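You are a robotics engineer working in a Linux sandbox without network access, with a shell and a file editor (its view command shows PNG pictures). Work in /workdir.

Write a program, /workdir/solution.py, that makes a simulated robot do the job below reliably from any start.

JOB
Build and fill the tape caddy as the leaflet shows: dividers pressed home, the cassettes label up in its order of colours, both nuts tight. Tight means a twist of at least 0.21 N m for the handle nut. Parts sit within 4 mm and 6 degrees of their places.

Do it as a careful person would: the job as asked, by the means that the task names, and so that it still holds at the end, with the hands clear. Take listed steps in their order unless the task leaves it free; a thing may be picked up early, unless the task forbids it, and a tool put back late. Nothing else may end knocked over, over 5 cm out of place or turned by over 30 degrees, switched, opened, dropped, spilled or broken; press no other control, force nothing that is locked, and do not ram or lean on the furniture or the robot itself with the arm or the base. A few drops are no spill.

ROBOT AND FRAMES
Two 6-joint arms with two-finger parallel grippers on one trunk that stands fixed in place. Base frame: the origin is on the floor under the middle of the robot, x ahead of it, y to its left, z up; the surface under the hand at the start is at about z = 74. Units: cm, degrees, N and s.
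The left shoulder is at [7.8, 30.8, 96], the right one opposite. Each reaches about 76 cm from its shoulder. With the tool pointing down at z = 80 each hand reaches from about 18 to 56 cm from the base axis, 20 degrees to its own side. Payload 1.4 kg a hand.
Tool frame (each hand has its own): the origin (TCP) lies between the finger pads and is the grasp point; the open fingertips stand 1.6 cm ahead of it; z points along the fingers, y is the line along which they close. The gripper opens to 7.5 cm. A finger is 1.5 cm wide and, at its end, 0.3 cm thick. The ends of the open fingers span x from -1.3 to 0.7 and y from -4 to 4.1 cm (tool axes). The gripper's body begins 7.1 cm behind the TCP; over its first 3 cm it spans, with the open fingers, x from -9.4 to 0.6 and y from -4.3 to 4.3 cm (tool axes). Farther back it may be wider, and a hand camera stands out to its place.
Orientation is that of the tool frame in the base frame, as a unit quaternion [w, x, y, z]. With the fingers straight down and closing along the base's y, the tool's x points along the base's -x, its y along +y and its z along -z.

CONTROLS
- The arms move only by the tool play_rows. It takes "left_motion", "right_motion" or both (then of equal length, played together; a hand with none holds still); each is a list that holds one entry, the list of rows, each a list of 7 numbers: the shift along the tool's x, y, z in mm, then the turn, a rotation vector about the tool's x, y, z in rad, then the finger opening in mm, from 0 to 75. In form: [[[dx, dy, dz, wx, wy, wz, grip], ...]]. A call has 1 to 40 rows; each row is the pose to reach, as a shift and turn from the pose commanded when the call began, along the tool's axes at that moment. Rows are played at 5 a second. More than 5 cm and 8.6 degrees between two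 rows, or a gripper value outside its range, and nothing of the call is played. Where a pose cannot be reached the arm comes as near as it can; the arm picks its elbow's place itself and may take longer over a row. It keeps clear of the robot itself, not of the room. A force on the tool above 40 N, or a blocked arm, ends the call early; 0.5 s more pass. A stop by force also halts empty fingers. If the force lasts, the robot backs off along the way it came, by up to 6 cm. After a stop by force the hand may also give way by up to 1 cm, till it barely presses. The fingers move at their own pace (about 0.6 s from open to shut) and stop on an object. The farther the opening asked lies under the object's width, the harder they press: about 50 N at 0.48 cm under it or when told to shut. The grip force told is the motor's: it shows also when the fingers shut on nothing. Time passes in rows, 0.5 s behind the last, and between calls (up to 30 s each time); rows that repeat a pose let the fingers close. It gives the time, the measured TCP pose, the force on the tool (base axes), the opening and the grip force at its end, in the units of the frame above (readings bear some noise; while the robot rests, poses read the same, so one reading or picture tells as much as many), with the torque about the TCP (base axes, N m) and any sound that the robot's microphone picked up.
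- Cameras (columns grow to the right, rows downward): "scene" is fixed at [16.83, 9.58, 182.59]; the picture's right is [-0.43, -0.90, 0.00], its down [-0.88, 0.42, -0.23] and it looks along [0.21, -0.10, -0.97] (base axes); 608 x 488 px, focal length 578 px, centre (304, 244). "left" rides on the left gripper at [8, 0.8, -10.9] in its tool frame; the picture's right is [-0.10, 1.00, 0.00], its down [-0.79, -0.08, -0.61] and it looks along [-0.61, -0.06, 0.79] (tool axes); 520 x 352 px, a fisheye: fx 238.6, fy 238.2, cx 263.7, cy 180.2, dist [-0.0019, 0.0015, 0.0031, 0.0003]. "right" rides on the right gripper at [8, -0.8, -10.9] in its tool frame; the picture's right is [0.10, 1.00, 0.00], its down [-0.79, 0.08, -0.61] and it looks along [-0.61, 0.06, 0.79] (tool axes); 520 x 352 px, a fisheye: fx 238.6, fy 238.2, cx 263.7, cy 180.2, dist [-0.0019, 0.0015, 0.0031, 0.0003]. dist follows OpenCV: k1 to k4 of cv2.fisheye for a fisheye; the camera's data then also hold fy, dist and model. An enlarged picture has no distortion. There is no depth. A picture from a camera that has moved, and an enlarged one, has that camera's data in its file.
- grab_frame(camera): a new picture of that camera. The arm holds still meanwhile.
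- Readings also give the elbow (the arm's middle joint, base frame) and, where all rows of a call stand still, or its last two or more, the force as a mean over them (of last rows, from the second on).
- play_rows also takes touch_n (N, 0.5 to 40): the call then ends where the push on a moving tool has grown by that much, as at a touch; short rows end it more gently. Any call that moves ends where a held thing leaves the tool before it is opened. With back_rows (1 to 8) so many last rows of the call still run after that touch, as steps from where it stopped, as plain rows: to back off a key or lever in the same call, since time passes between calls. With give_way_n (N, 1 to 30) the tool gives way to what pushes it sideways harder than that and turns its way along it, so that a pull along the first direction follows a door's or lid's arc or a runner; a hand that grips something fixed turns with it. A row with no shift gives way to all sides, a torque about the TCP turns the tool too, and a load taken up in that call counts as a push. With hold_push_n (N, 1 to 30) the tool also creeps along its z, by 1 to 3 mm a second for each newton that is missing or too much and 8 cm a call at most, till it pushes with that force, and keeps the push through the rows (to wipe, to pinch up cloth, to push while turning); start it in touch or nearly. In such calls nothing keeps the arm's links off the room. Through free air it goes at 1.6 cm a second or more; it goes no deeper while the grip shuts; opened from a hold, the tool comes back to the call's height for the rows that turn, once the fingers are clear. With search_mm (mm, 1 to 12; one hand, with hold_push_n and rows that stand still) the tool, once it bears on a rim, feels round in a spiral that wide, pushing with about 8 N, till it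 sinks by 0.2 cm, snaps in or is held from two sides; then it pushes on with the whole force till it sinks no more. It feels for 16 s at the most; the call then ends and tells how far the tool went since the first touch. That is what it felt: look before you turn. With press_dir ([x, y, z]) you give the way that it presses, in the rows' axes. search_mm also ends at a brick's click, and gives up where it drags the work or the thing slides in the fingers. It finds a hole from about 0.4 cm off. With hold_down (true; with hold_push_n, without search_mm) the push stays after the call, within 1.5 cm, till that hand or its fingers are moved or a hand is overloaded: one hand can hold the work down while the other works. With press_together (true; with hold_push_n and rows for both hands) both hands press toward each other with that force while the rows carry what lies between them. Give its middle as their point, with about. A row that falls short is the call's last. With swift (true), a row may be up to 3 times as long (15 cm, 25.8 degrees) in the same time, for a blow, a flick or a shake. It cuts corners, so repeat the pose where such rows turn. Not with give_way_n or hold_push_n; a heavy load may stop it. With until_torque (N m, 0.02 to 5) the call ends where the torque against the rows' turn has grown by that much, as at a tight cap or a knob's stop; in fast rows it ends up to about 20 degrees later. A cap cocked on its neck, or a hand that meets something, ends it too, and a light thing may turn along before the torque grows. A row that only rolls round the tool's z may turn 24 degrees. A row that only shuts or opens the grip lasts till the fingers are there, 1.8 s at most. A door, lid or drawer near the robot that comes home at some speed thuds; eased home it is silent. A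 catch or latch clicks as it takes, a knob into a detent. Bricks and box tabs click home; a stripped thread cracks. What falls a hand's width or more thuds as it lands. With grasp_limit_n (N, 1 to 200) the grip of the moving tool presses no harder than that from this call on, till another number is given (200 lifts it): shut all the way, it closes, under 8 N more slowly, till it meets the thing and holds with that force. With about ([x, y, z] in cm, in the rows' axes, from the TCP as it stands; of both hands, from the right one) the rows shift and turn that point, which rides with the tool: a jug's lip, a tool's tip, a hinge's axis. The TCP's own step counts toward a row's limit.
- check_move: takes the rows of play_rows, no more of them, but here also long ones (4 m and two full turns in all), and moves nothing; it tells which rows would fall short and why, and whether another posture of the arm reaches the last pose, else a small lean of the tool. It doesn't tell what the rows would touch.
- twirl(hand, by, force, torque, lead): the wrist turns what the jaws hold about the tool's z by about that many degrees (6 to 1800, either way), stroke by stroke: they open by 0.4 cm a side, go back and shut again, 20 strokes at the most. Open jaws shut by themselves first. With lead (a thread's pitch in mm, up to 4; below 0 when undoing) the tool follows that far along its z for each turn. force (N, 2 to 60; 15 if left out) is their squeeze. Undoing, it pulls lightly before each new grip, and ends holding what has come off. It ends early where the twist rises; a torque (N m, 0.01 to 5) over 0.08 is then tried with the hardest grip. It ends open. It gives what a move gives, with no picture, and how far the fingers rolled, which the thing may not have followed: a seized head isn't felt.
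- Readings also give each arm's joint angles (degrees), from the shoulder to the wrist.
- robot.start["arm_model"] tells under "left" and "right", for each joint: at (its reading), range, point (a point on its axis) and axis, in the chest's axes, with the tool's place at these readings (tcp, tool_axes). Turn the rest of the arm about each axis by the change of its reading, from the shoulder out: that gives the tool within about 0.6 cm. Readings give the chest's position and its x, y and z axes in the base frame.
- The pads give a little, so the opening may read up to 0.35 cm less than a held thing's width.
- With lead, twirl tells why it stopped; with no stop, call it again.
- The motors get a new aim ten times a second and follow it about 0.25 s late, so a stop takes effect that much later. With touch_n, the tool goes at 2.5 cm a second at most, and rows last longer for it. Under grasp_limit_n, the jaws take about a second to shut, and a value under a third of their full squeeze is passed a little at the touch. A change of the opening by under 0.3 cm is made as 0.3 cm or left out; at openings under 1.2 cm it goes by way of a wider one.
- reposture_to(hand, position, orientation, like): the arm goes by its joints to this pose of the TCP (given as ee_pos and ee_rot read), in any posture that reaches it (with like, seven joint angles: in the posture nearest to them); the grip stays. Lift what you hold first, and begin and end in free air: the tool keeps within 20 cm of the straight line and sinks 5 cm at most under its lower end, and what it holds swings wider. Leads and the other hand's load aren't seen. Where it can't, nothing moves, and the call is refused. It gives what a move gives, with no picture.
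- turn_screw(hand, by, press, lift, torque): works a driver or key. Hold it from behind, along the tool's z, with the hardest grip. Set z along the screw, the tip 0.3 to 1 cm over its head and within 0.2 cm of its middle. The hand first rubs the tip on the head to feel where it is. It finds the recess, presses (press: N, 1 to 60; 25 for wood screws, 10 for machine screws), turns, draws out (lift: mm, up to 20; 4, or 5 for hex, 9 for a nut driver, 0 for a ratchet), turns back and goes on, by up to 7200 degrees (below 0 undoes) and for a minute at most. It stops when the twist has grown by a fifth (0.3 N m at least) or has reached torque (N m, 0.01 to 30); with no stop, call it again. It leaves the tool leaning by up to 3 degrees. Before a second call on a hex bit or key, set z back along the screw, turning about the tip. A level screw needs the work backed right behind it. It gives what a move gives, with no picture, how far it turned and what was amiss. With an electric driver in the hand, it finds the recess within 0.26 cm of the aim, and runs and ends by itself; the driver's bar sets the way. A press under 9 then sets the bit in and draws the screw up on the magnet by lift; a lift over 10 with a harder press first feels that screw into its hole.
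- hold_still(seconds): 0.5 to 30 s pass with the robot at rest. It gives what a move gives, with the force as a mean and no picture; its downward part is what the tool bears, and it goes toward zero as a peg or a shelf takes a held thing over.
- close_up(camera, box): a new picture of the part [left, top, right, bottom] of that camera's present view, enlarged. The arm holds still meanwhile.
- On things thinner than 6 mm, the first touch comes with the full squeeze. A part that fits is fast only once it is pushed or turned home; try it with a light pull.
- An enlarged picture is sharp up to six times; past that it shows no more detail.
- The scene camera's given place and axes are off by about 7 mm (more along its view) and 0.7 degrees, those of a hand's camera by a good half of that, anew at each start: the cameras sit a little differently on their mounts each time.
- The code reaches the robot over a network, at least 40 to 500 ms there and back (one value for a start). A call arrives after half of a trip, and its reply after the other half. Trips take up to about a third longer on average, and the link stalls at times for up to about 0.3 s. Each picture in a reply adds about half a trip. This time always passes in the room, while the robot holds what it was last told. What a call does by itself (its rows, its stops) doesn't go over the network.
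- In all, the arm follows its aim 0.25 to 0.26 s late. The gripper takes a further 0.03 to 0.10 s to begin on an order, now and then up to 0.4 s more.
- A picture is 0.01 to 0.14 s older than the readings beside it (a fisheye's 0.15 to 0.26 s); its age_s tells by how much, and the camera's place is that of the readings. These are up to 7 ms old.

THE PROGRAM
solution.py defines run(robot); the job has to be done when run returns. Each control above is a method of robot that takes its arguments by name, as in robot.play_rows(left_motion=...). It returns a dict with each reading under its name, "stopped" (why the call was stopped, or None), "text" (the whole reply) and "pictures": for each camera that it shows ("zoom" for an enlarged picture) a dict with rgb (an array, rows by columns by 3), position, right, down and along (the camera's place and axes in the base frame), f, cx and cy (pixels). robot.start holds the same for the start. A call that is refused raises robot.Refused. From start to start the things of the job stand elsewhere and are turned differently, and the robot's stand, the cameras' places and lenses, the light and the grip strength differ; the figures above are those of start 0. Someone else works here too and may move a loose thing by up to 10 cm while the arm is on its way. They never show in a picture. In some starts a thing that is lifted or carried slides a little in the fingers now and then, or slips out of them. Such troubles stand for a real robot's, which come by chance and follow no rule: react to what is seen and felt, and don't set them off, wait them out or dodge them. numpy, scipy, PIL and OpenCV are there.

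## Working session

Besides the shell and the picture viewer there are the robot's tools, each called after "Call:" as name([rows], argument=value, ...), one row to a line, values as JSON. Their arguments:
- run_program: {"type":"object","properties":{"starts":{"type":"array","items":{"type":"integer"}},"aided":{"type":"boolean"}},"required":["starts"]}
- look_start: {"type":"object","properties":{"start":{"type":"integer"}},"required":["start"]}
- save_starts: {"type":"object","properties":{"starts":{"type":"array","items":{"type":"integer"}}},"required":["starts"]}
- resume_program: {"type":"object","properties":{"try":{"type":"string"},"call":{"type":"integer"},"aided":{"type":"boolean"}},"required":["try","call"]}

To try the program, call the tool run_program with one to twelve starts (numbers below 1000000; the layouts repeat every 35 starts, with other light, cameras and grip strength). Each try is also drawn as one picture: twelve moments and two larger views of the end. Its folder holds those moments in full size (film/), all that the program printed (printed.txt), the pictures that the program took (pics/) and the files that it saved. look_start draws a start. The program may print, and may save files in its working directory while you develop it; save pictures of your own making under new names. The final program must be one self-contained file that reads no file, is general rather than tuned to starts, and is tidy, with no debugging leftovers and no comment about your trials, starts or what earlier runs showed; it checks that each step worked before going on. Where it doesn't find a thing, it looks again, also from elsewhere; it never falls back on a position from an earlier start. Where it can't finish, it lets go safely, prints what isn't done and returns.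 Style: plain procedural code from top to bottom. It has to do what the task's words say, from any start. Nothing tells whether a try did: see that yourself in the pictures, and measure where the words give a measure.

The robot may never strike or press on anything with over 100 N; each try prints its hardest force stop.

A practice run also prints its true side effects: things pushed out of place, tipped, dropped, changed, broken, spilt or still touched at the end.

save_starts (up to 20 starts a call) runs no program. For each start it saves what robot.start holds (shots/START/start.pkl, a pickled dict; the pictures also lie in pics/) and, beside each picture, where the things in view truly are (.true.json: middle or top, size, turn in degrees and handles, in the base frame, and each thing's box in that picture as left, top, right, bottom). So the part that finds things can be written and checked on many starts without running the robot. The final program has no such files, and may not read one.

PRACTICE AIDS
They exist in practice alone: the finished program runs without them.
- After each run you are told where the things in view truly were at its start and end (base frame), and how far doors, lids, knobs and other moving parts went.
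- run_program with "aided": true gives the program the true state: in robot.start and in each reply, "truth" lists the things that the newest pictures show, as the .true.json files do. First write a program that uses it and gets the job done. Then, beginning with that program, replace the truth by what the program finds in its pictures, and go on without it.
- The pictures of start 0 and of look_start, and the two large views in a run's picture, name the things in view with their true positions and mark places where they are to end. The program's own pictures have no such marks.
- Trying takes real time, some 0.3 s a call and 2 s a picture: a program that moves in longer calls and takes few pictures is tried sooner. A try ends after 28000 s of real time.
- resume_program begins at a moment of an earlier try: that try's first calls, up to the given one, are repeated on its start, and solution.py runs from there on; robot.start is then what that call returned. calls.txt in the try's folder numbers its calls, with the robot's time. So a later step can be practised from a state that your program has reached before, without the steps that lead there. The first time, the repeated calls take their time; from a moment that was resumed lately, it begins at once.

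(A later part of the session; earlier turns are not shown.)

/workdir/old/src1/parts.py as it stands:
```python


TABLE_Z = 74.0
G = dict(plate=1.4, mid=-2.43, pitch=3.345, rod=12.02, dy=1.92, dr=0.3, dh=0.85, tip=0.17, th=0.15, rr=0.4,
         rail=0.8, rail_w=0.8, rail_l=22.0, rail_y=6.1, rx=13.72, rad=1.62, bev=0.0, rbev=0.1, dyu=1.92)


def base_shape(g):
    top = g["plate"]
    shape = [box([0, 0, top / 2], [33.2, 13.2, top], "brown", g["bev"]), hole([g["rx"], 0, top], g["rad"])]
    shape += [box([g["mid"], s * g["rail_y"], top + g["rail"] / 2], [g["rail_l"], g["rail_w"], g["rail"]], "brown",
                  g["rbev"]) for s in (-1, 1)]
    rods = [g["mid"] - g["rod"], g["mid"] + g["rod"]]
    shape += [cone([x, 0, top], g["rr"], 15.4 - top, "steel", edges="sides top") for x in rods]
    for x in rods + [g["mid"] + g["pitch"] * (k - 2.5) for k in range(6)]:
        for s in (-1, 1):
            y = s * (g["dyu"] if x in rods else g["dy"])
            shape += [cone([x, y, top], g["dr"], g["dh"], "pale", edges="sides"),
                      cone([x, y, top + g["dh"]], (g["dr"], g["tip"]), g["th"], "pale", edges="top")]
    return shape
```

```bash
cd /workdir && cat src/fit.py src/goal.py src/parts.py
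```

```text
# ---------------------------------------------------------------- fitting a part to the base

def lower_corners(name):
    corners = corners_of(name)
    return corners[np.argsort(corners[:, 2])[:4]]


def doubt(name):
    """The standard error, sideways, of a held part's lower corners against the base."""
    T, _, cov = relative("base", name)
    J = [T[:2, :3] @ np.c_[np.eye(3), -np.cross(np.eye(3), p)] for p in apply(inv(where(name)), lower_corners(name))]
    return max(np.linalg.eigvalsh(j @ cov @ j.T).max() for j in J) ** 0.5


def tool_for(name, seat, height=0.0):
    """The tool's pose that holds a part so high over its seat."""
    return up(height) @ where("base") @ seat @ inv(VALUE[name])


def height_over(name, seat):
    return relative("base", name)[0][2, 3] - seat[2, 3] + bent(PARENT[name])


def watch(name, seat):
    """Bring the free hand's camera to where it sees a held part from the side. Tells whether it got there."""
    hand, points = PARENT[name], corners_of(name)
    own = unit((points.mean(0) - where(hand + " camera")[:3, 3]) * [1, 1, 0])
    ARM[hand]["claims"] = [solve_exactly(hand, tool_for(name, seat, h)) for h in (0, 3)]
    ARM[other(hand)]["grip"] = 75.0
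    q = find_view(other(hand), points, (20, 34), lambda sight: 3 * (sight @ own) ** 2, [name], (15, 60))
    there = q is not None and go(other(hand), q)
    ARM[hand]["claims"] = []
    return there


def sight_in(name, seat, cameras):
    """Measure where a held part stands against the base."""
    for camera in cameras:
        points = np.vstack([corners_of(name), lower_corners(name) - 2.0 * UP])
        if camera in HANDS:
            look(camera, ["base"], points, 200)
        look(camera, ["base", name], points, 40 if camera == "scene" else 20)
        log("sighted", camera, "doubt %.3f" % doubt(name), offset(seat, relative("base", name)[0]) * [1, 1, 1, 57, 57, 57])


def bear_down(name, seat, forces, travel):
    """Push a held part straight down, harder and harder, till it snaps home or gives way by travel.
    Tells whether it did either."""
    hand, top = PARENT[name], height_over(name, seat)
    rest = ARM[hand]["joints"]
    for force in forces:
        reply = push(hand, rest, VALUE[name][:3, 3], force)
        done = bool(reply.get("heard")) or height_over(name, seat) < top - travel
        log("push", force, height_over(name, seat), ARM[hand]["force"], reply.get("heard"))
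        if done or reply["stopped"] or ARM[hand]["force"][2] > 31:
            break
    relax(hand)
    return done


def lower(name, seat):
    """Lower a held part till it is on its seat or something stops it. Tells whether it got all the way."""
    hand, kind = PARENT[name], THING[name]["kind"]
    free = feel(hand)
    for _ in range(36):
        height = height_over(name, seat)
        if not holding(name) or height < -0.12:
            break
        if touching(hand, free):
            if height < 0.4 or not bear_down(name, seat, (5, 10), 0.3):
                break
            continue
        guided = height < ENTRY[kind] - 0.5
        sink(hand, np.clip(height - 1.3, 0.3, 1.3) if guided else 0.28, 0.3, 0.4 * guided)
        log("sink", lag(hand), ARM[hand]["force"], offset(seat, relative("base", name)[0]) * [10, 10, 10, 57, 57, 57])
    return holding(name) and height_over(name, seat) < 0.45


def fit(name, goal):
    """Lower a held part into its seat and let go. Tells whether it went home."""
    hand, kind = PARENT[name], THING[name]["kind"]
    seat = inv(where("base")) @ goal
    beside = kind == "cassette" and abs(seat[0, 3] - MIDDLE) > 2.5 * PITCH
    aside = where("base")[:3, 0] * np.sign(MIDDLE - seat[0, 3]) * beside

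    def line_up(height, tolerance, off):
        settle(hand, shift(off) @ tool_for(name, seat, height), apply(inv(where(hand)), lower_corners(name)), tolerance)

    q = solve_exactly(hand, shift(1.2 * aside) @ tool_for(name, seat, HOVER[kind]))
    there = reach(hand, q, [solve_exactly(hand, tool_for(name, seat))])
    if not check_hold(name) or not there:
        return False
    if not workable(hand, tool_for(name, seat), fitting_path(kind, goal), name, opening_for(kind, THING[name]["width"])):
        log("not workable")
        return False
    sight_in(name, seat, [hand])
    line_up(HOVER[kind], 0.25, aside)
    nudge(hand, shift(0.35 * aside) @ tool_for(name, seat, ENTRY[kind] + 0.55), 0.8)
    for attempt, off in enumerate([(0, 0), (0, 0), (0, 0.17), (0, -0.17), (0, 0), (0.14, 0), (-0.14, 0)]):
        if off == (0, 0):
            sight_in(name, seat, [hand, "scene"])
            if (attempt or doubt(name) > 0.03) and watch(name, seat):
                sight_in(name, seat, [other(hand)])
        line_up(ENTRY[kind] + 0.35, 0.06, where("base")[:3, :2] @ off)
        if lower(name, seat):
            snapped = kind == "divider" and bear_down(name, seat, range(8, 50, 5), 1.0)
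            let_go(name, "base", seat, variances(0.08, 0.8 if kind not in ROUND else [0.8, 0.8, 30]))
            sight_in(name, seat, [hand])
            log("FITTED", name, snapped, offset(seat, VALUE[name]) * [10, 10, 10, 57, 57, 57])
            return True
        if holding(name):
            log("BLOCKED", name, height_over(name, seat))
            sink(hand, height_over(name, seat) - max(lag(hand), 0.2) - ENTRY[kind] - 0.55)
            loosen("base", slack("base", 0.05, 0.15))
        if not check_hold(name) or np.abs(offset(seat, relative("base", name)[0])[3:]).max() > 0.4:
            break
    if holding(name):
        rise(hand, HOVER[kind] - ENTRY[kind])
    return False


def orient(name):
    """Look at a divider's or an upright's end faces till it is known which one has the dowel holes."""
    half = np.array(SIZE[THING[name]["kind"]]) / 2
    for k in range(8):
        if name not in THING or THING[name].get("oriented"):
            return name in THING
        T = where(name)
        hand = nearer_hand(T[:3, 3]) if k % 4 < 3 else other(nearer_hand(T[:3, 3]))
        side = np.sign(T[2, 2]) if abs(T[2, 2]) > 0.7 else np.sign(T[:3, 2] @ (ARM[hand]["foot"] - T[:3, 3])) * (-1) ** k
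        face = apply(T, [(0, y, side * half[2]) for y in (-2.6, -1.9, -1.0, 1.0, 1.9, 2.6)])
        q = find_view(hand, face, (16, 32), lambda sight: 15 * np.maximum(0.68 + side * sight @ T[:3, 2], 0), [name], (20, 88))
        if q is not None and reach(hand, q):
            check_things(hand, [name], border=90, neighbours=True)
            if name in THING and not THING[name].get("oriented"):
                check_things(hand, [name], border=15)
    return False


def install(name, x):
    """Bring a part to its seat at x along the base, with as many regrasps as it takes. Tells whether it is there."""
    for _ in range(14):
        if name not in THING and not search([name], LAST_SEEN.get(name)):
            return False
        if THING[name]["kind"] in ("divider", "upright") and not orient(name):
            continue
        cost, steps = plan_fitting(name, x)
        log("PLAN", name, cost, [(s[0], float(s[3]), s[4][:3, 3].round(1).tolist()) for s in steps])
        if not steps:
            return False
        hand, start, G, width, goal = steps[0]
        if not holding(name) and not pick(name, hand, start, G, width):
            continue
        if len(steps) > 1:
            put(name, goal)
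        elif fit(name, goal):
            return True
    return False


# ---------------------------------------------------------------- where the parts belong

SEAT = dict(divider=PLATE + 1.9, upright=PLATE + 5.25, cassette=PLATE + 3.45, handle=PLATE + 11.3,
            nut=ROD_TOP + 0.55, bottle=4.5)
ENTRY = dict(divider=1.1, upright=13.4, cassette=3.8, handle=2.9, nut=0.0, bottle=1.2)
HOVER = dict(divider=4.5, upright=15.0, cassette=8.0, handle=4.5, nut=1.8, bottle=4.0)


def about(point, angle):
    """A turn about the plumb line through a point."""
    return shift(point) @ spin(angle) @ shift(-np.asarray(point))


def fitting_path(kind, seat):
    """The moves, from its seat, that a part makes on its way in."""
    path = [up(h) for h in np.unique([0, ENTRY[kind] / 2, ENTRY[kind] + 0.4, HOVER[kind]])]
    return path + [about(seat[:3, 3], -a * DEG) for a in (35, 70) if kind == "nut"]


def plan_fitting(name, x, **options):
    """Plan how to bring a part to its seat at x along the base."""
    kind = THING[name]["kind"]
    seat = where("base") @ shift([x, 0, SEAT[kind]])
    goals = [seat @ spin(a * DEG) for a in range(0, 360, 15 if kind in ROUND else 180)]
    goals += [T @ pose(rot([np.pi, 0, 0]), 0 * UP) for T in goals if kind == "handle"]

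    def liking(T, G):
        """Hold a part by its thin sides, and one that must be pressed home where the push goes through it."""
        across = np.abs(G[:, 1 if kind == "handle" else 0, 1]) < 0.9
        return 2.0 * across * (kind not in ROUND) + 1.5 * (1 + (T @ G)[:, 2, 2]) * (1 if kind == "divider" else 0.3)

    return plan_transfer(name, goals, fitting_path(kind, seat), liking, **options)


# ---------------------------------------------------------------- the parts and the robot as solids

PLATE, MIDDLE, PITCH, ROD, ROD_TOP, DOWEL, DOWEL_TOP, RECESS = 2.0, -2.4, 3.35, 12.025, 15.4, 1.9, 3.1, 13.7
COLOURS = ("green", "red", "blue", "yellow", "purple", "orange", "black")
SIZE = dict(divider=(1.4, 6.0, 3.8), upright=(2.0, 5.6, 10.5), cassette=(1.7, 10.9, 6.9), handle=(27.0, 2.6, 1.6),
            nut=(2.92, 2.92, 1.1), bottle=(3.0, 3.0, 7.4), rack=(23.7, 12.4, 2.4), leaflet=(0.2, 41.7, 29.8))
RACK_SLOTS = [np.array([3.3 * (k - 3), 0, 2.85]) for k in range(7)]
PANEL = np.array([-0.11, -10.0, -10.3])


def base_shape():
    shape = [box([0, 0, PLATE / 2], [33.2, 13.2, PLATE], "brown", 0.02), hole([RECESS, 0, PLATE], 1.62)]
    shape += [box([MIDDLE, s * 6.1, PLATE + 0.45], [22.0, 1.0, 0.9], "brown", 0.2) for s in (-1, 1)]
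    rods = [MIDDLE - ROD, MIDDLE + ROD]
    shape += [cone([x, 0, PLATE], 0.38, ROD_TOP - PLATE - 0.1, "steel", edges="sides") for x in rods]
    shape += [cone([x, 0, ROD_TOP - 0.1], (0.38, 0.3), 0.1, "steel", edges="top") for x in rods]
    for x in rods + [MIDDLE + PITCH * (k - 2.5) for k in range(6)]:
        for y in (-DOWEL, DOWEL):
            shape += [cone([x, y, PLATE], 0.3, 0.9, "pale", edges="sides"),
                      cone([x, y, PLATE + 0.9], (0.3, 0.18), 0.2, "pale", edges="top")]
    return shape


def part_shape(kind, colour=None):
    """A part's solids about its middle; the base has its origin on the table."""
    if kind == "base":
        return base_shape()
    if kind == "divider":
        return [box([0, 0, 0], SIZE[kind], "pale", 0.08)]
    if kind == "upright":
        return [box([0, 0, 0], SIZE[kind], "brown", 0.05), hole([0, 0, 5.25], 0.47), hole([0, 0, -5.25], 0.47)]
    if kind == "handle":
        return [box([0, 0, 0], SIZE[kind], "pale", 0.08)] + [
            hole([x, 0, z], 0.49) for x in (-ROD, ROD) for z in (-0.8, 0.8)]
    if kind == "cassette":
        return [box([0, 0, 0], SIZE[kind], colour, 0.1), box([0, 0, 3.45], [1.14, 6.25, 0.02], "white"),
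                box([0, 0, 0.3], [1.72, 9.0, 4.4], "sticker", edges=False)]
    if kind == "nut":
        return [cone([0, 0, -0.55], 1.47, 1.1, "brass"), hole([0, 0, 0.55], 0.41), hole([0, 0, -0.55], 0.41)]
    if kind == "bottle":
        return [cone([0, 0, -3.7], 1.51, 5.25, "white", edges="sides foot"),
                cone([0, 0, 1.55], (1.51, 0.9), 0.75, "white", edges=""), cone([0, 0, 2.33], 0.88, 1.37, "cap")]
    if kind == "leaflet":
        return [box([0, 0, 0], SIZE[kind], "white"), box(PANEL, [0.02, 17.2, 6.85], "brown")]
    return [box([0, 0, 0], SIZE[kind], "tray", 0.05)] + [
        dict(s, T=shift(slot) @ s["T"]) for slot in RACK_SLOTS for s in part_shape("cassette", "mixed")]


def part_blocks(kind):
    """The boxes (pose, half sizes) that stand for a part when paths are checked."""
    if kind == "leaflet":
        return [(shift([1.5, 0, 0]), np.array([2.2, 21.8, 15.8]))]
    if kind != "base":
        return [(np.eye(4), np.array(SIZE[kind]) / 2)]
    boxes = [([0, 0, 1.0], [16.6, 6.6, 1.0])]
    for s in (-1, 1):
        boxes += [([MIDDLE, s * 6.1, 2.45], [11.0, 0.5, 0.45]), ([MIDDLE, s * DOWEL, 2.55], [ROD + 0.3, 0.3, 0.55]),
                  ([MIDDLE + s * ROD, 0, ROD_TOP / 2], [0.45, 0.45, ROD_TOP / 2])]
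    return [(shift(centre), np.array(half)) for centre, half in boxes]


@lru_cache(None)
def part_balls(kind):
    """Points on a part's edges and faces, as balls with no radius."""
    half = np.array(SIZE[kind]) / 2
    grid = np.stack(np.meshgrid(*[np.linspace(-h, h, int(h / 0.55) + 2) for h in half]), -1).reshape(-1, 3)
    grid = grid[np.sum(np.isclose(np.abs(grid), half), 1) >= 2]
    if kind in ("nut", "bottle"):
        grid[:, :2] = unit(grid[:, :2]) * half[0]
    return np.column_stack([grid, np.zeros(len(grid))])


def add_thing(name, kind, T, cov, colour=None, parent=None):
    THING[name] = dict(kind=kind, colour=colour, shape=part_shape(kind, colour), blocks=part_blocks(kind))
    set_block(name, T, cov, parent)


FINGER = [(1.6, -0.6, 0.3), (0.9, -1.2, 0.45), (0.2, -1.85, 0.55), (-0.5, -2.4, 0.65), (-1.2, -3.0, 0.78),
          (-2.4, -4.1, 1.3), (-3.6, -5.5, 1.85), (-4.4, -7.2, 2.2), (-4.9, -9.4, 2.5), (-6.7, -9.4, 2.5)]


@lru_cache(64)
def hand_shape(gap, grow=0.15):
    solids = []
    for s in (-1, 1):
        for part in (FINGER[:5], FINGER[4:7], FINGER[6:]):
            solids.append(hull([(x, s * (gap / 2 + t), z) for z, back, thick in part
                                for x in (back, 0.65) for t in (0, thick)], grow))
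    solids.append(hull([(x, y, z) for x in (-9.5, 1.0) for y in (-6.3, 6.3) for z in (-6.0, -8.6)], grow))
    solids.append(hull([(x, y, z) for x in (-7.5, -1.3) for y in (-3.2, 3.2) for z in (-8.6, -20)], grow))
    return solids


@lru_cache(64)
def hand_balls(hand, gap):
    """The gripper as balls (x, y, z, radius) in the tool frame, with more margin far from the fingertips."""
    balls = []
    for z, back, thick in FINGER:
        for x in np.linspace(back, 0.6, int((0.6 - back) / 1.2) + 2):
            balls += [(x, s * (gap / 2 + t), z, np.clip(-0.05 * (z + 1), 0, 0.25)) for s in (-1, 1) for t in (0, thick)]
    balls += [(x, y, -7.7, 1.35) for x in np.linspace(-8.5, -0.3, 6) for y in np.linspace(-3.4, 3.4, 5)]
    balls += [(-4.4, 0, z, 3.4) for z in (-10.3, -12.3, -14.3)] + [(-8.2, 0, -9.6, 2.0)]
    side = 0.85 if hand == "left" else -0.85
    balls += [(x, side, -12.1, 1.0) for x in np.linspace(-1, 7, 7)] + [(8.6, side, -11.8, 1.75)]
    return np.array(balls)


def arm_balls(hand, q):
    """The wrist, forearm and upper arm as balls, for joint readings of any leading shape."""
    a = ARM[hand]
    q = q + VALUE[hand + " zero"]
    az, pitch = q[..., 0] * a["side"], q[..., 1] + q[..., 2] + q[..., 3]

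    def ray(angle):
        return np.stack([np.sin(angle) * np.cos(az), np.sin(angle) * np.sin(az), np.cos(angle)], -1)

    shoulder = [a["foot"][0], a["foot"][1], a["height"]] + a["out"] * ray(az * 0 + np.pi / 2)
    elbow = shoulder + a["upper"] * ray(q[..., 1])
    fourth = elbow + a["fore"] * ray(q[..., 1] + q[..., 2] - a["bend"])
    wrist = fourth + a["drop"] * ray(pitch)
    points = [wrist, wrist + 5.0 * ray(pitch - np.pi / 2), fourth]
    points += [fourth + (elbow - fourth) * k for k in (0.25, 0.5, 0.75, 1.0)]
    points += [elbow + (shoulder - elbow) * k for k in (0.33, 0.66, 1.0)]
    radii = np.array([3.8, 3.8, 4.6, 3.8, 3.8, 4.2, 5.5, 4.0, 4.0, 5.0])
    points = apply(foot_error(hand), np.stack(points, -2))
    return np.concatenate([points, np.broadcast_to(radii[:, None], points.shape[:-1] + (1,))], -1)


@lru_cache(16)
def lump(radius):
    return hull(radius * unit(np.array(np.meshgrid(*[[-1, 0, 1]] * 3)).reshape(3, -1).T), 0.0)


def arm_solids(hand, with_camera=True):
    T = where(hand)
    solids = spread_out(hand_shape(round(ARM[hand]["gap"], 1)), T)
    if with_camera:
        solids += [(T @ shift([x, 0, -12]), lump(r)) for x, r in ((1.5, 1.6), (4.5, 1.6), (8.5, 2.6))]
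    return solids + [(shift(b[:3]), lump(round(b[3] + 1.2, 1))) for b in arm_balls(hand, ARM[hand]["joints"])]
```

```bash
cd /workdir && cat src/kin.py src/state.py src/cam.py
```

```text
"""Builds and fills the tape caddy.

One Kalman filter holds the arms' calibration and the pose of every part. Pictures are matched against
solid models of the parts, a planner finds grasps and regrasps, and each step is checked and retried.
Units: cm, radians unless named otherwise, N.
"""
from functools import lru_cache

import cv2
import numpy as np
from scipy.optimize import linear_sum_assignment
from scipy.spatial import ConvexHull
from scipy.spatial.transform import Rotation

HANDS = ("left", "right")
TABLE = 74.0
DEG = np.pi / 180
UP = np.array([0.0, 0.0, 1.0])
ARM = {}
RANDOM = np.random.default_rng(0)


# ---------------------------------------------------------------- poses and arm kinematics

def rot(v):
    return cv2.Rodrigues(np.asarray(v, float).reshape(3, 1))[0]


def rotvec(R):
    return Rotation.from_matrix(R).as_rotvec()


def unit(v):
    return v / (np.linalg.norm(v, axis=-1, keepdims=True) + 1e-12)


def pose(R, p):
    R, p = np.asarray(R, float), np.asarray(p, float)
    T = np.zeros(np.broadcast_shapes(R.shape[:-2], p.shape[:-1]) + (4, 4))
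    T[..., :3, :3], T[..., :3, 3], T[..., 3, 3] = R, p, 1
    return T


def shift(p):
    return pose(np.eye(3), p)


def up(height):
    return shift(np.multiply.outer(height, UP))


def spin(angle):
    c, s = np.cos(angle), np.sin(angle)
    return pose(np.stack([c, -s, 0 * c, s, c, 0 * c, 0 * c, 0 * c, 1 + 0 * c], -1).reshape(np.shape(c) + (3, 3)), 0 * UP)


def inv(T):
    R = np.swapaxes(T[..., :3, :3], -1, -2)
    return pose(R, -(R @ T[..., :3, 3:])[..., 0])


def apply(T, P):
    return np.asarray(P, float) @ T[:3, :3].T + T[:3, 3]


def moved(T, d):
    """T shifted by d[:3] and turned by d[3:], both in its own axes."""
    return T @ pose(rot(d[3:]), d[:3])


def offset(T0, T):
    d = inv(T0) @ T
    return np.r_[d[:3, 3], rotvec(d[:3, :3])]


def adjoint(T):
    A = np.zeros((6, 6))
    A[:3, :3] = A[3:, 3:] = T[:3, :3]
    A[:3, 3:] = np.cross(np.eye(3), T[:3, 3]) @ T[:3, :3]
    return A


def read_pose(reply, hand):
    w, x, y, z = reply[hand + "_ee_rot"]
    return pose(Rotation.from_quat([x, y, z, w]).as_matrix(), reply[hand + "_ee_pos"])


def load_arms(start):
    """Link lengths and joint ranges, from the robot's own arm model."""
    chest = np.array(start["chest position"], float)
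    for hand in HANDS:
        m = start["arm_model"][hand]
        used = [0, 1, 3, 4, 5, 6]
        q = np.radians(np.array(m["at"])[used])
        P = np.array(m["point"], float)[used] + chest
        A = unit(np.array(m["axis"], float)[used])
        u, _, vt = np.linalg.svd(np.array(m["tool_axes"], float).T)
        tool = pose(u @ vt, np.array(m["tcp"]) + chest)
        wrist = P[4] + A[4] * np.dot(P[5] - P[4], A[4])
        fore = P[3] - P[2]
        screws = np.zeros((6, 4, 4))
        screws[:, :3, :3], screws[:, :3, 3] = np.cross(np.eye(3), A[:, None]), np.cross(P, A)
        ARM[hand] = dict(
            q=q, P=P, A=A, screws=screws, tool=tool, side=A[0][2], foot=P[0],
            range=np.radians(np.array(m["range"])[used]), out=np.linalg.norm((P[1] - P[0])[:2]), height=P[1][2],
            upper=np.linalg.norm(P[2] - P[1]), fore=np.linalg.norm(fore),
            bend=q[1] + q[2] - np.arctan2(np.linalg.norm(fore[:2]), fore[2]),
            drop=np.linalg.norm(wrist - P[3]), wrist=apply(inv(tool), wrist))


def forward(hand, q):
    """Tool pose, joint points and joint axes at joint angles q of any leading shape."""
    a = ARM[hand]
    T, points, axes = np.eye(4), [], []
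    for j, K in enumerate(a["screws"]):
        turn = (q[..., j] - a["q"][j])[..., None, None]
        T = T @ (np.eye(4) + np.sin(turn) * K + (1 - np.cos(turn)) * (K @ K))
        points.append(T[..., :3, :3] @ a["P"][j] + T[..., :3, 3])
        axes.append(T[..., :3, :3] @ a["A"][j])
    return T @ a["tool"], np.stack(points, -2), np.stack(axes, -2)


def inverse(hand, T, zero=0.0):
    """Joint readings for tool poses of any leading shape, and the degrees left to the nearest limit."""
    a = ARM[hand]
    R = T[..., :3, :3]
    W = T[..., :3, 3] + R @ a["wrist"] - a["foot"] * [1, 1, 0]
    az = np.arctan2(W[..., 1], W[..., 0])
    c, s = np.cos(az), np.sin(az)
    z, x = R[..., 2], R[..., 0]
    zr, zn = z[..., 0] * c + z[..., 1] * s, -z[..., 0] * s + z[..., 1] * c
    pitch = np.arctan2(zr, z[..., 2]) % (2 * np.pi)
    r = np.hypot(W[..., 0], W[..., 1]) - a["drop"] * np.sin(pitch) - a["out"]
    h = W[..., 2] - a["drop"] * np.cos(pitch) - a["height"]
    d = np.hypot(r, h)
    elbow = np.arccos(np.clip((d * d - a["upper"] ** 2 - a["fore"] ** 2) / (2 * a["upper"] * a["fore"]), -1, 1))
    q2 = np.arctan2(r, h) - np.arctan2(a["fore"] * np.sin(elbow), a["upper"] + a["fore"] * np.cos(elbow))
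    q3 = elbow + a["bend"]
    ahead = np.stack([-np.cos(pitch) * c, -np.cos(pitch) * s, np.sin(pitch)], -1)
    roll = np.arctan2(-np.sum(x * np.cross(ahead, z), -1), -np.sum(x * ahead, -1))
    q = np.stack([az * a["side"], q2, q3, pitch - q2 - q3,
                  np.pi / 2 - a["side"] * np.arcsin(np.clip(zn, -1, 1)), -a["side"] * roll], -1) - zero
    room = np.degrees(np.minimum(q - a["range"][:, 0], a["range"][:, 1] - q).min(-1))
    return q, np.minimum(room, (a["upper"] + a["fore"] - d) * 6)


def gravity_torques(hand, q):
    """The joints' load from the arm's own weight, in N m."""
    T, P, A = forward(hand, q)
    masses = [((P[1] + P[2]) / 2, 1.0, 2), ((P[2] + P[3]) / 2, 0.9, 3), (0.3 * P[3] + 0.7 * P[4], 0.45, 4),
              (apply(T, [-4.4, 0, -15]), 0.4, 5), (apply(T, [-4.0, 0, -9]), 0.7, 6)]
    torque = np.zeros(6)
    for centre, mass, joints in masses:
        arm = centre - P[:joints]
        torque[:joints] += 0.0981 * mass * (A[:joints, 1] * arm[:, 0] - A[:joints, 0] * arm[:, 1])
    return torque


# ---------------------------------------------------------------- the filter: calibration and poses

VALUE, BLOCK, PARENT, THING = {}, {}, {}, {}
FILTER = {"cov": np.zeros((0, 0))}


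def variances(cm, degrees):
    return np.diag(np.r_[np.broadcast_to(cm, 3), np.broadcast_to(degrees, 3) * DEG] ** 2)


def set_block(name, value, cov, parent=None):
    """Start or restart six states of the filter: a pose in its parent's frame, or one number for each joint."""
    if name not in BLOCK:
        BLOCK[name] = slice(len(FILTER["cov"]), len(FILTER["cov"]) + 6)
        FILTER["cov"] = np.pad(FILTER["cov"], (0, 6))
    own, P = BLOCK[name], FILTER["cov"]
    P[own, :] = P[:, own] = 0
    P[own, own] = cov
    VALUE[name], PARENT[name] = value, parent


def loosen(name, cov):
    FILTER["cov"][BLOCK[name], BLOCK[name]] += cov


def level_cov(T, cm, degrees, lean=0.03):
    """The uncertainty, in its own axes, of a thing that rests on a level surface."""
    A = adjoint(pose(T[:3, :3].T, 0 * UP))
    return A @ variances([cm, cm, 0.1 * lean], [lean, lean, degrees]) @ A.T


PLAY = np.array([0.08, 0.06, 0.06, 0.15, 0.12, 0.2]) * DEG


def start_filter(start):
    load_arms(start)
    set_block("scene camera", camera_pose(start["pictures"]["scene"]), variances([0.6, 0.6, 1.0], 0.6))
    for hand in HANDS:
        a, tool = ARM[hand], read_pose(start, hand)
        a.update(mount=inv(tool) @ camera_pose(start["pictures"][hand]), lens=start["pictures"][hand], command=tool,
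                 joints=inverse(hand, tool)[0], gap=start[hand + "_finger_gap"], grip=75.0, held=None,
                 claims=[], force=np.zeros(3), unrest=[2.0])
        set_block(hand + " foot", shift(a["foot"]), variances(0.7, [0.6, 0.9, 0.2]))
        set_block(hand + " zero", np.zeros(6), variances(np.array([0.8, 0.8, 0.8]) * DEG, 2.2))
        set_block(hand + " sag", np.array([0, 0.04, 0.02, 0.55, 0.7, 0.5]) * DEG,
                  variances(np.array([0.01, 0.05, 0.08]) * DEG, [0.3, 0.3, 0.5]))
        set_block(hand + " play", np.zeros(6), np.diag(PLAY ** 2))
        set_block(hand + " camera", a["mount"], variances(0.3, 0.35), hand)


def note_joints(hand, q):
    """Take in new joint readings. What was known of a joint's play fades as the joint moves."""
    keep = np.exp(-np.abs(q - ARM[hand]["joints"]) / (3 * DEG))
    own, P = BLOCK[hand + " play"], FILTER["cov"]
    P[own, :] *= keep[:, None]
    P[:, own] *= keep
    P[own, own] += np.diag(PLAY ** 2 * (1 - keep ** 2))
    VALUE[hand + " play"] = VALUE[hand + " play"] * keep
    ARM[hand]["joints"] = q


def foot_error(hand):
    return VALUE[hand + " foot"] @ shift(-ARM[hand]["foot"])


def joint_error(hand, q):
    return VALUE[hand + " zero"] + VALUE[hand + " sag"] * gravity_torques(hand, q) + VALUE[hand + " play"]


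def frame(name):
    """The true pose of a hand, a camera or a thing, and how it moves with the filter's states."""
    if name is None:
        return np.eye(4), np.zeros((6, len(FILTER["cov"])))
    if name not in HANDS:
        T, J = frame(PARENT[name])
        T = T @ VALUE[name]
        J[:, BLOCK[name]] += adjoint(T)
        return T, J
    q, J = ARM[name]["joints"], frame(None)[1]
    T, points, axes = forward(name, q + joint_error(name, q))
    screws = adjoint(foot_error(name)) @ np.vstack([np.cross(points, axes).T, axes.T])
    J[:, BLOCK[name + " zero"]] = J[:, BLOCK[name + " play"]] = screws
    J[:, BLOCK[name + " sag"]] = screws * gravity_torques(name, q)
    J[:, BLOCK[name + " foot"]] = adjoint(VALUE[name + " foot"])
    return foot_error(name) @ T, J


def where(name):
    if name in HANDS:
        return frame(name)[0]
    return VALUE[name] if PARENT[name] is None else where(PARENT[name]) @ VALUE[name]


def relative(a, b):
    """The pose of b as seen from a, its rates with the filter's states and its covariance in b's axes."""
    (Ta, Ja), (Tb, Jb) = frame(a), frame(b)
    H = adjoint(inv(Tb)) @ (Jb - Ja)
    return inv(Ta) @ Tb, H, H @ FILTER["cov"] @ H.T


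def update_filter(H, before, change, after):
    """A measurement has changed a relative pose by change, and its covariance from before to after."""
    gain = np.linalg.solve(before, H @ FILTER["cov"]).T
    P = FILTER["cov"] - gain @ (before - after) @ gain.T
    FILTER["cov"] = (P + P.T) / 2
    step = gain @ change
    for name, own in BLOCK.items():
        VALUE[name] = moved(VALUE[name], step[own]) if VALUE[name].ndim == 2 else VALUE[name] + step[own]


def solve(hand, T):
    """Rough joint readings that bring the true tool to the poses T, and the room left to the limits."""
    return inverse(hand, inv(foot_error(hand)) @ T, VALUE[hand + " zero"])


def solve_exactly(hand, T):
    q = inverse(hand, inv(foot_error(hand)) @ T)[0]
    return q - joint_error(hand, q - joint_error(hand, q))


def turn_block(name, F):
    """Give a thing other axes, turned by F, without changing what is known of it."""
    A, own, P = adjoint(inv(F)), BLOCK[name], FILTER["cov"]
    VALUE[name] = VALUE[name] @ F
    P[own, :] = A @ P[own, :]
    P[:, own] = P[:, own] @ A.T


def tie(name, to, noise):
    """Make a new thing's error follow that of the frame it was found from, but for the noise."""
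    _, H, cov = relative(to, name)
    P, gain = FILTER["cov"], np.zeros(H.T.shape)
    gain[BLOCK[name]] = np.linalg.solve(cov + noise, H @ P).T[BLOCK[name]]
    A = np.eye(len(P)) - gain @ H
    FILTER["cov"] = A @ P @ A.T + gain @ noise @ gain.T


def attach(name, parent):
    """From now on a thing rides with this hand or thing (None: it stays where it is)."""
    T, H, cov = relative(parent, name)
    own, P = BLOCK[name], FILTER["cov"]
    cross = H @ P
    P[own, :], P[:, own] = cross, cross.T
    P[own, own] = cov
    VALUE[name], PARENT[name] = T, parent


def observe(a, b, T, noise):
    """Tell the filter that b lies at T as seen from a, with this covariance in b's axes."""
    T0, H, cov = relative(a, b)
    gain = cov @ np.linalg.inv(cov + noise)
    update_filter(H, cov, gain @ offset(T0, T), cov - gain @ cov)


# ---------------------------------------------------------------- cameras

def camera_pose(pic):
    u, _, vt = np.linalg.svd(np.column_stack([pic["right"], pic["down"], pic["along"]]))
    return pose(u @ vt, pic["position"])


def project(pic, P):
    """Pixels of points given in the camera's frame."""
    centre = np.array([pic["cx"], pic["cy"]]) - 0.5
    if "dist" not in pic:
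        return centre + pic["f"] * P[..., :2] / np.maximum(P[..., 2:], 1e-3)
    r = np.hypot(P[..., 0], P[..., 1]) + 1e-9
    a = np.arctan2(r, P[..., 2])
    k = pic["dist"]
    s = a * (1 + a ** 2 * (k[0] + a ** 2 * (k[1] + a ** 2 * (k[2] + a ** 2 * k[3])))) / r
    return centre + P[..., :2] * s[..., None] * [pic["f"], pic["fy"]]


def rays(pic, uv):
    """Unit directions, in the camera's frame, of pixels."""
    x, y = (uv[..., 0] + 0.5 - pic["cx"]) / pic["f"], (uv[..., 1] + 0.5 - pic["cy"]) / pic.get("fy", pic["f"])
    if "dist" not in pic:
        return unit(np.stack([x, y, np.ones_like(x)], -1))
    r = np.hypot(x, y) + 1e-9
    a, k = r, pic["dist"]
    for _ in range(4):
        a = r / (1 + a ** 2 * (k[0] + a ** 2 * (k[1] + a ** 2 * (k[2] + a ** 2 * k[3]))))
    return np.stack([np.sin(a) * x / r, np.sin(a) * y / r, np.cos(a)], -1)


def in_view(pic, uv, border):
    h, w = pic["rgb"].shape[:2]
    ok = (uv[..., 0] > border) & (uv[..., 0] < w - 1 - border) & (uv[..., 1] > border) & (uv[..., 1] < h - 1 - border)
    if "dist" in pic:
        ok &= np.hypot(uv[..., 0] - pic["cx"], uv[..., 1] - pic["cy"]) < 250 - border
    return ok


def smooth(pic, sigma):
    key = "blur %.1f" % sigma
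    if key not in pic:
        pic[key] = cv2.GaussianBlur(pic["rgb"].astype(np.float32), (0, 0), sigma)
    return pic[key]


def pick_pixels(image, uv):
    """The image's values at pixel places of any leading shape."""
    flat = np.asarray(uv, np.float32).reshape(-1, 2)
    grid = np.pad(flat, ((0, 512 - len(flat) % 512), (0, 0))).reshape(-1, 512, 2)
    values = cv2.remap(image, grid, None, cv2.INTER_LINEAR, borderMode=cv2.BORDER_REPLICATE)
    return values.reshape((-1,) + image.shape[2:])[:len(flat)].reshape(uv.shape[:-1] + image.shape[2:])
```

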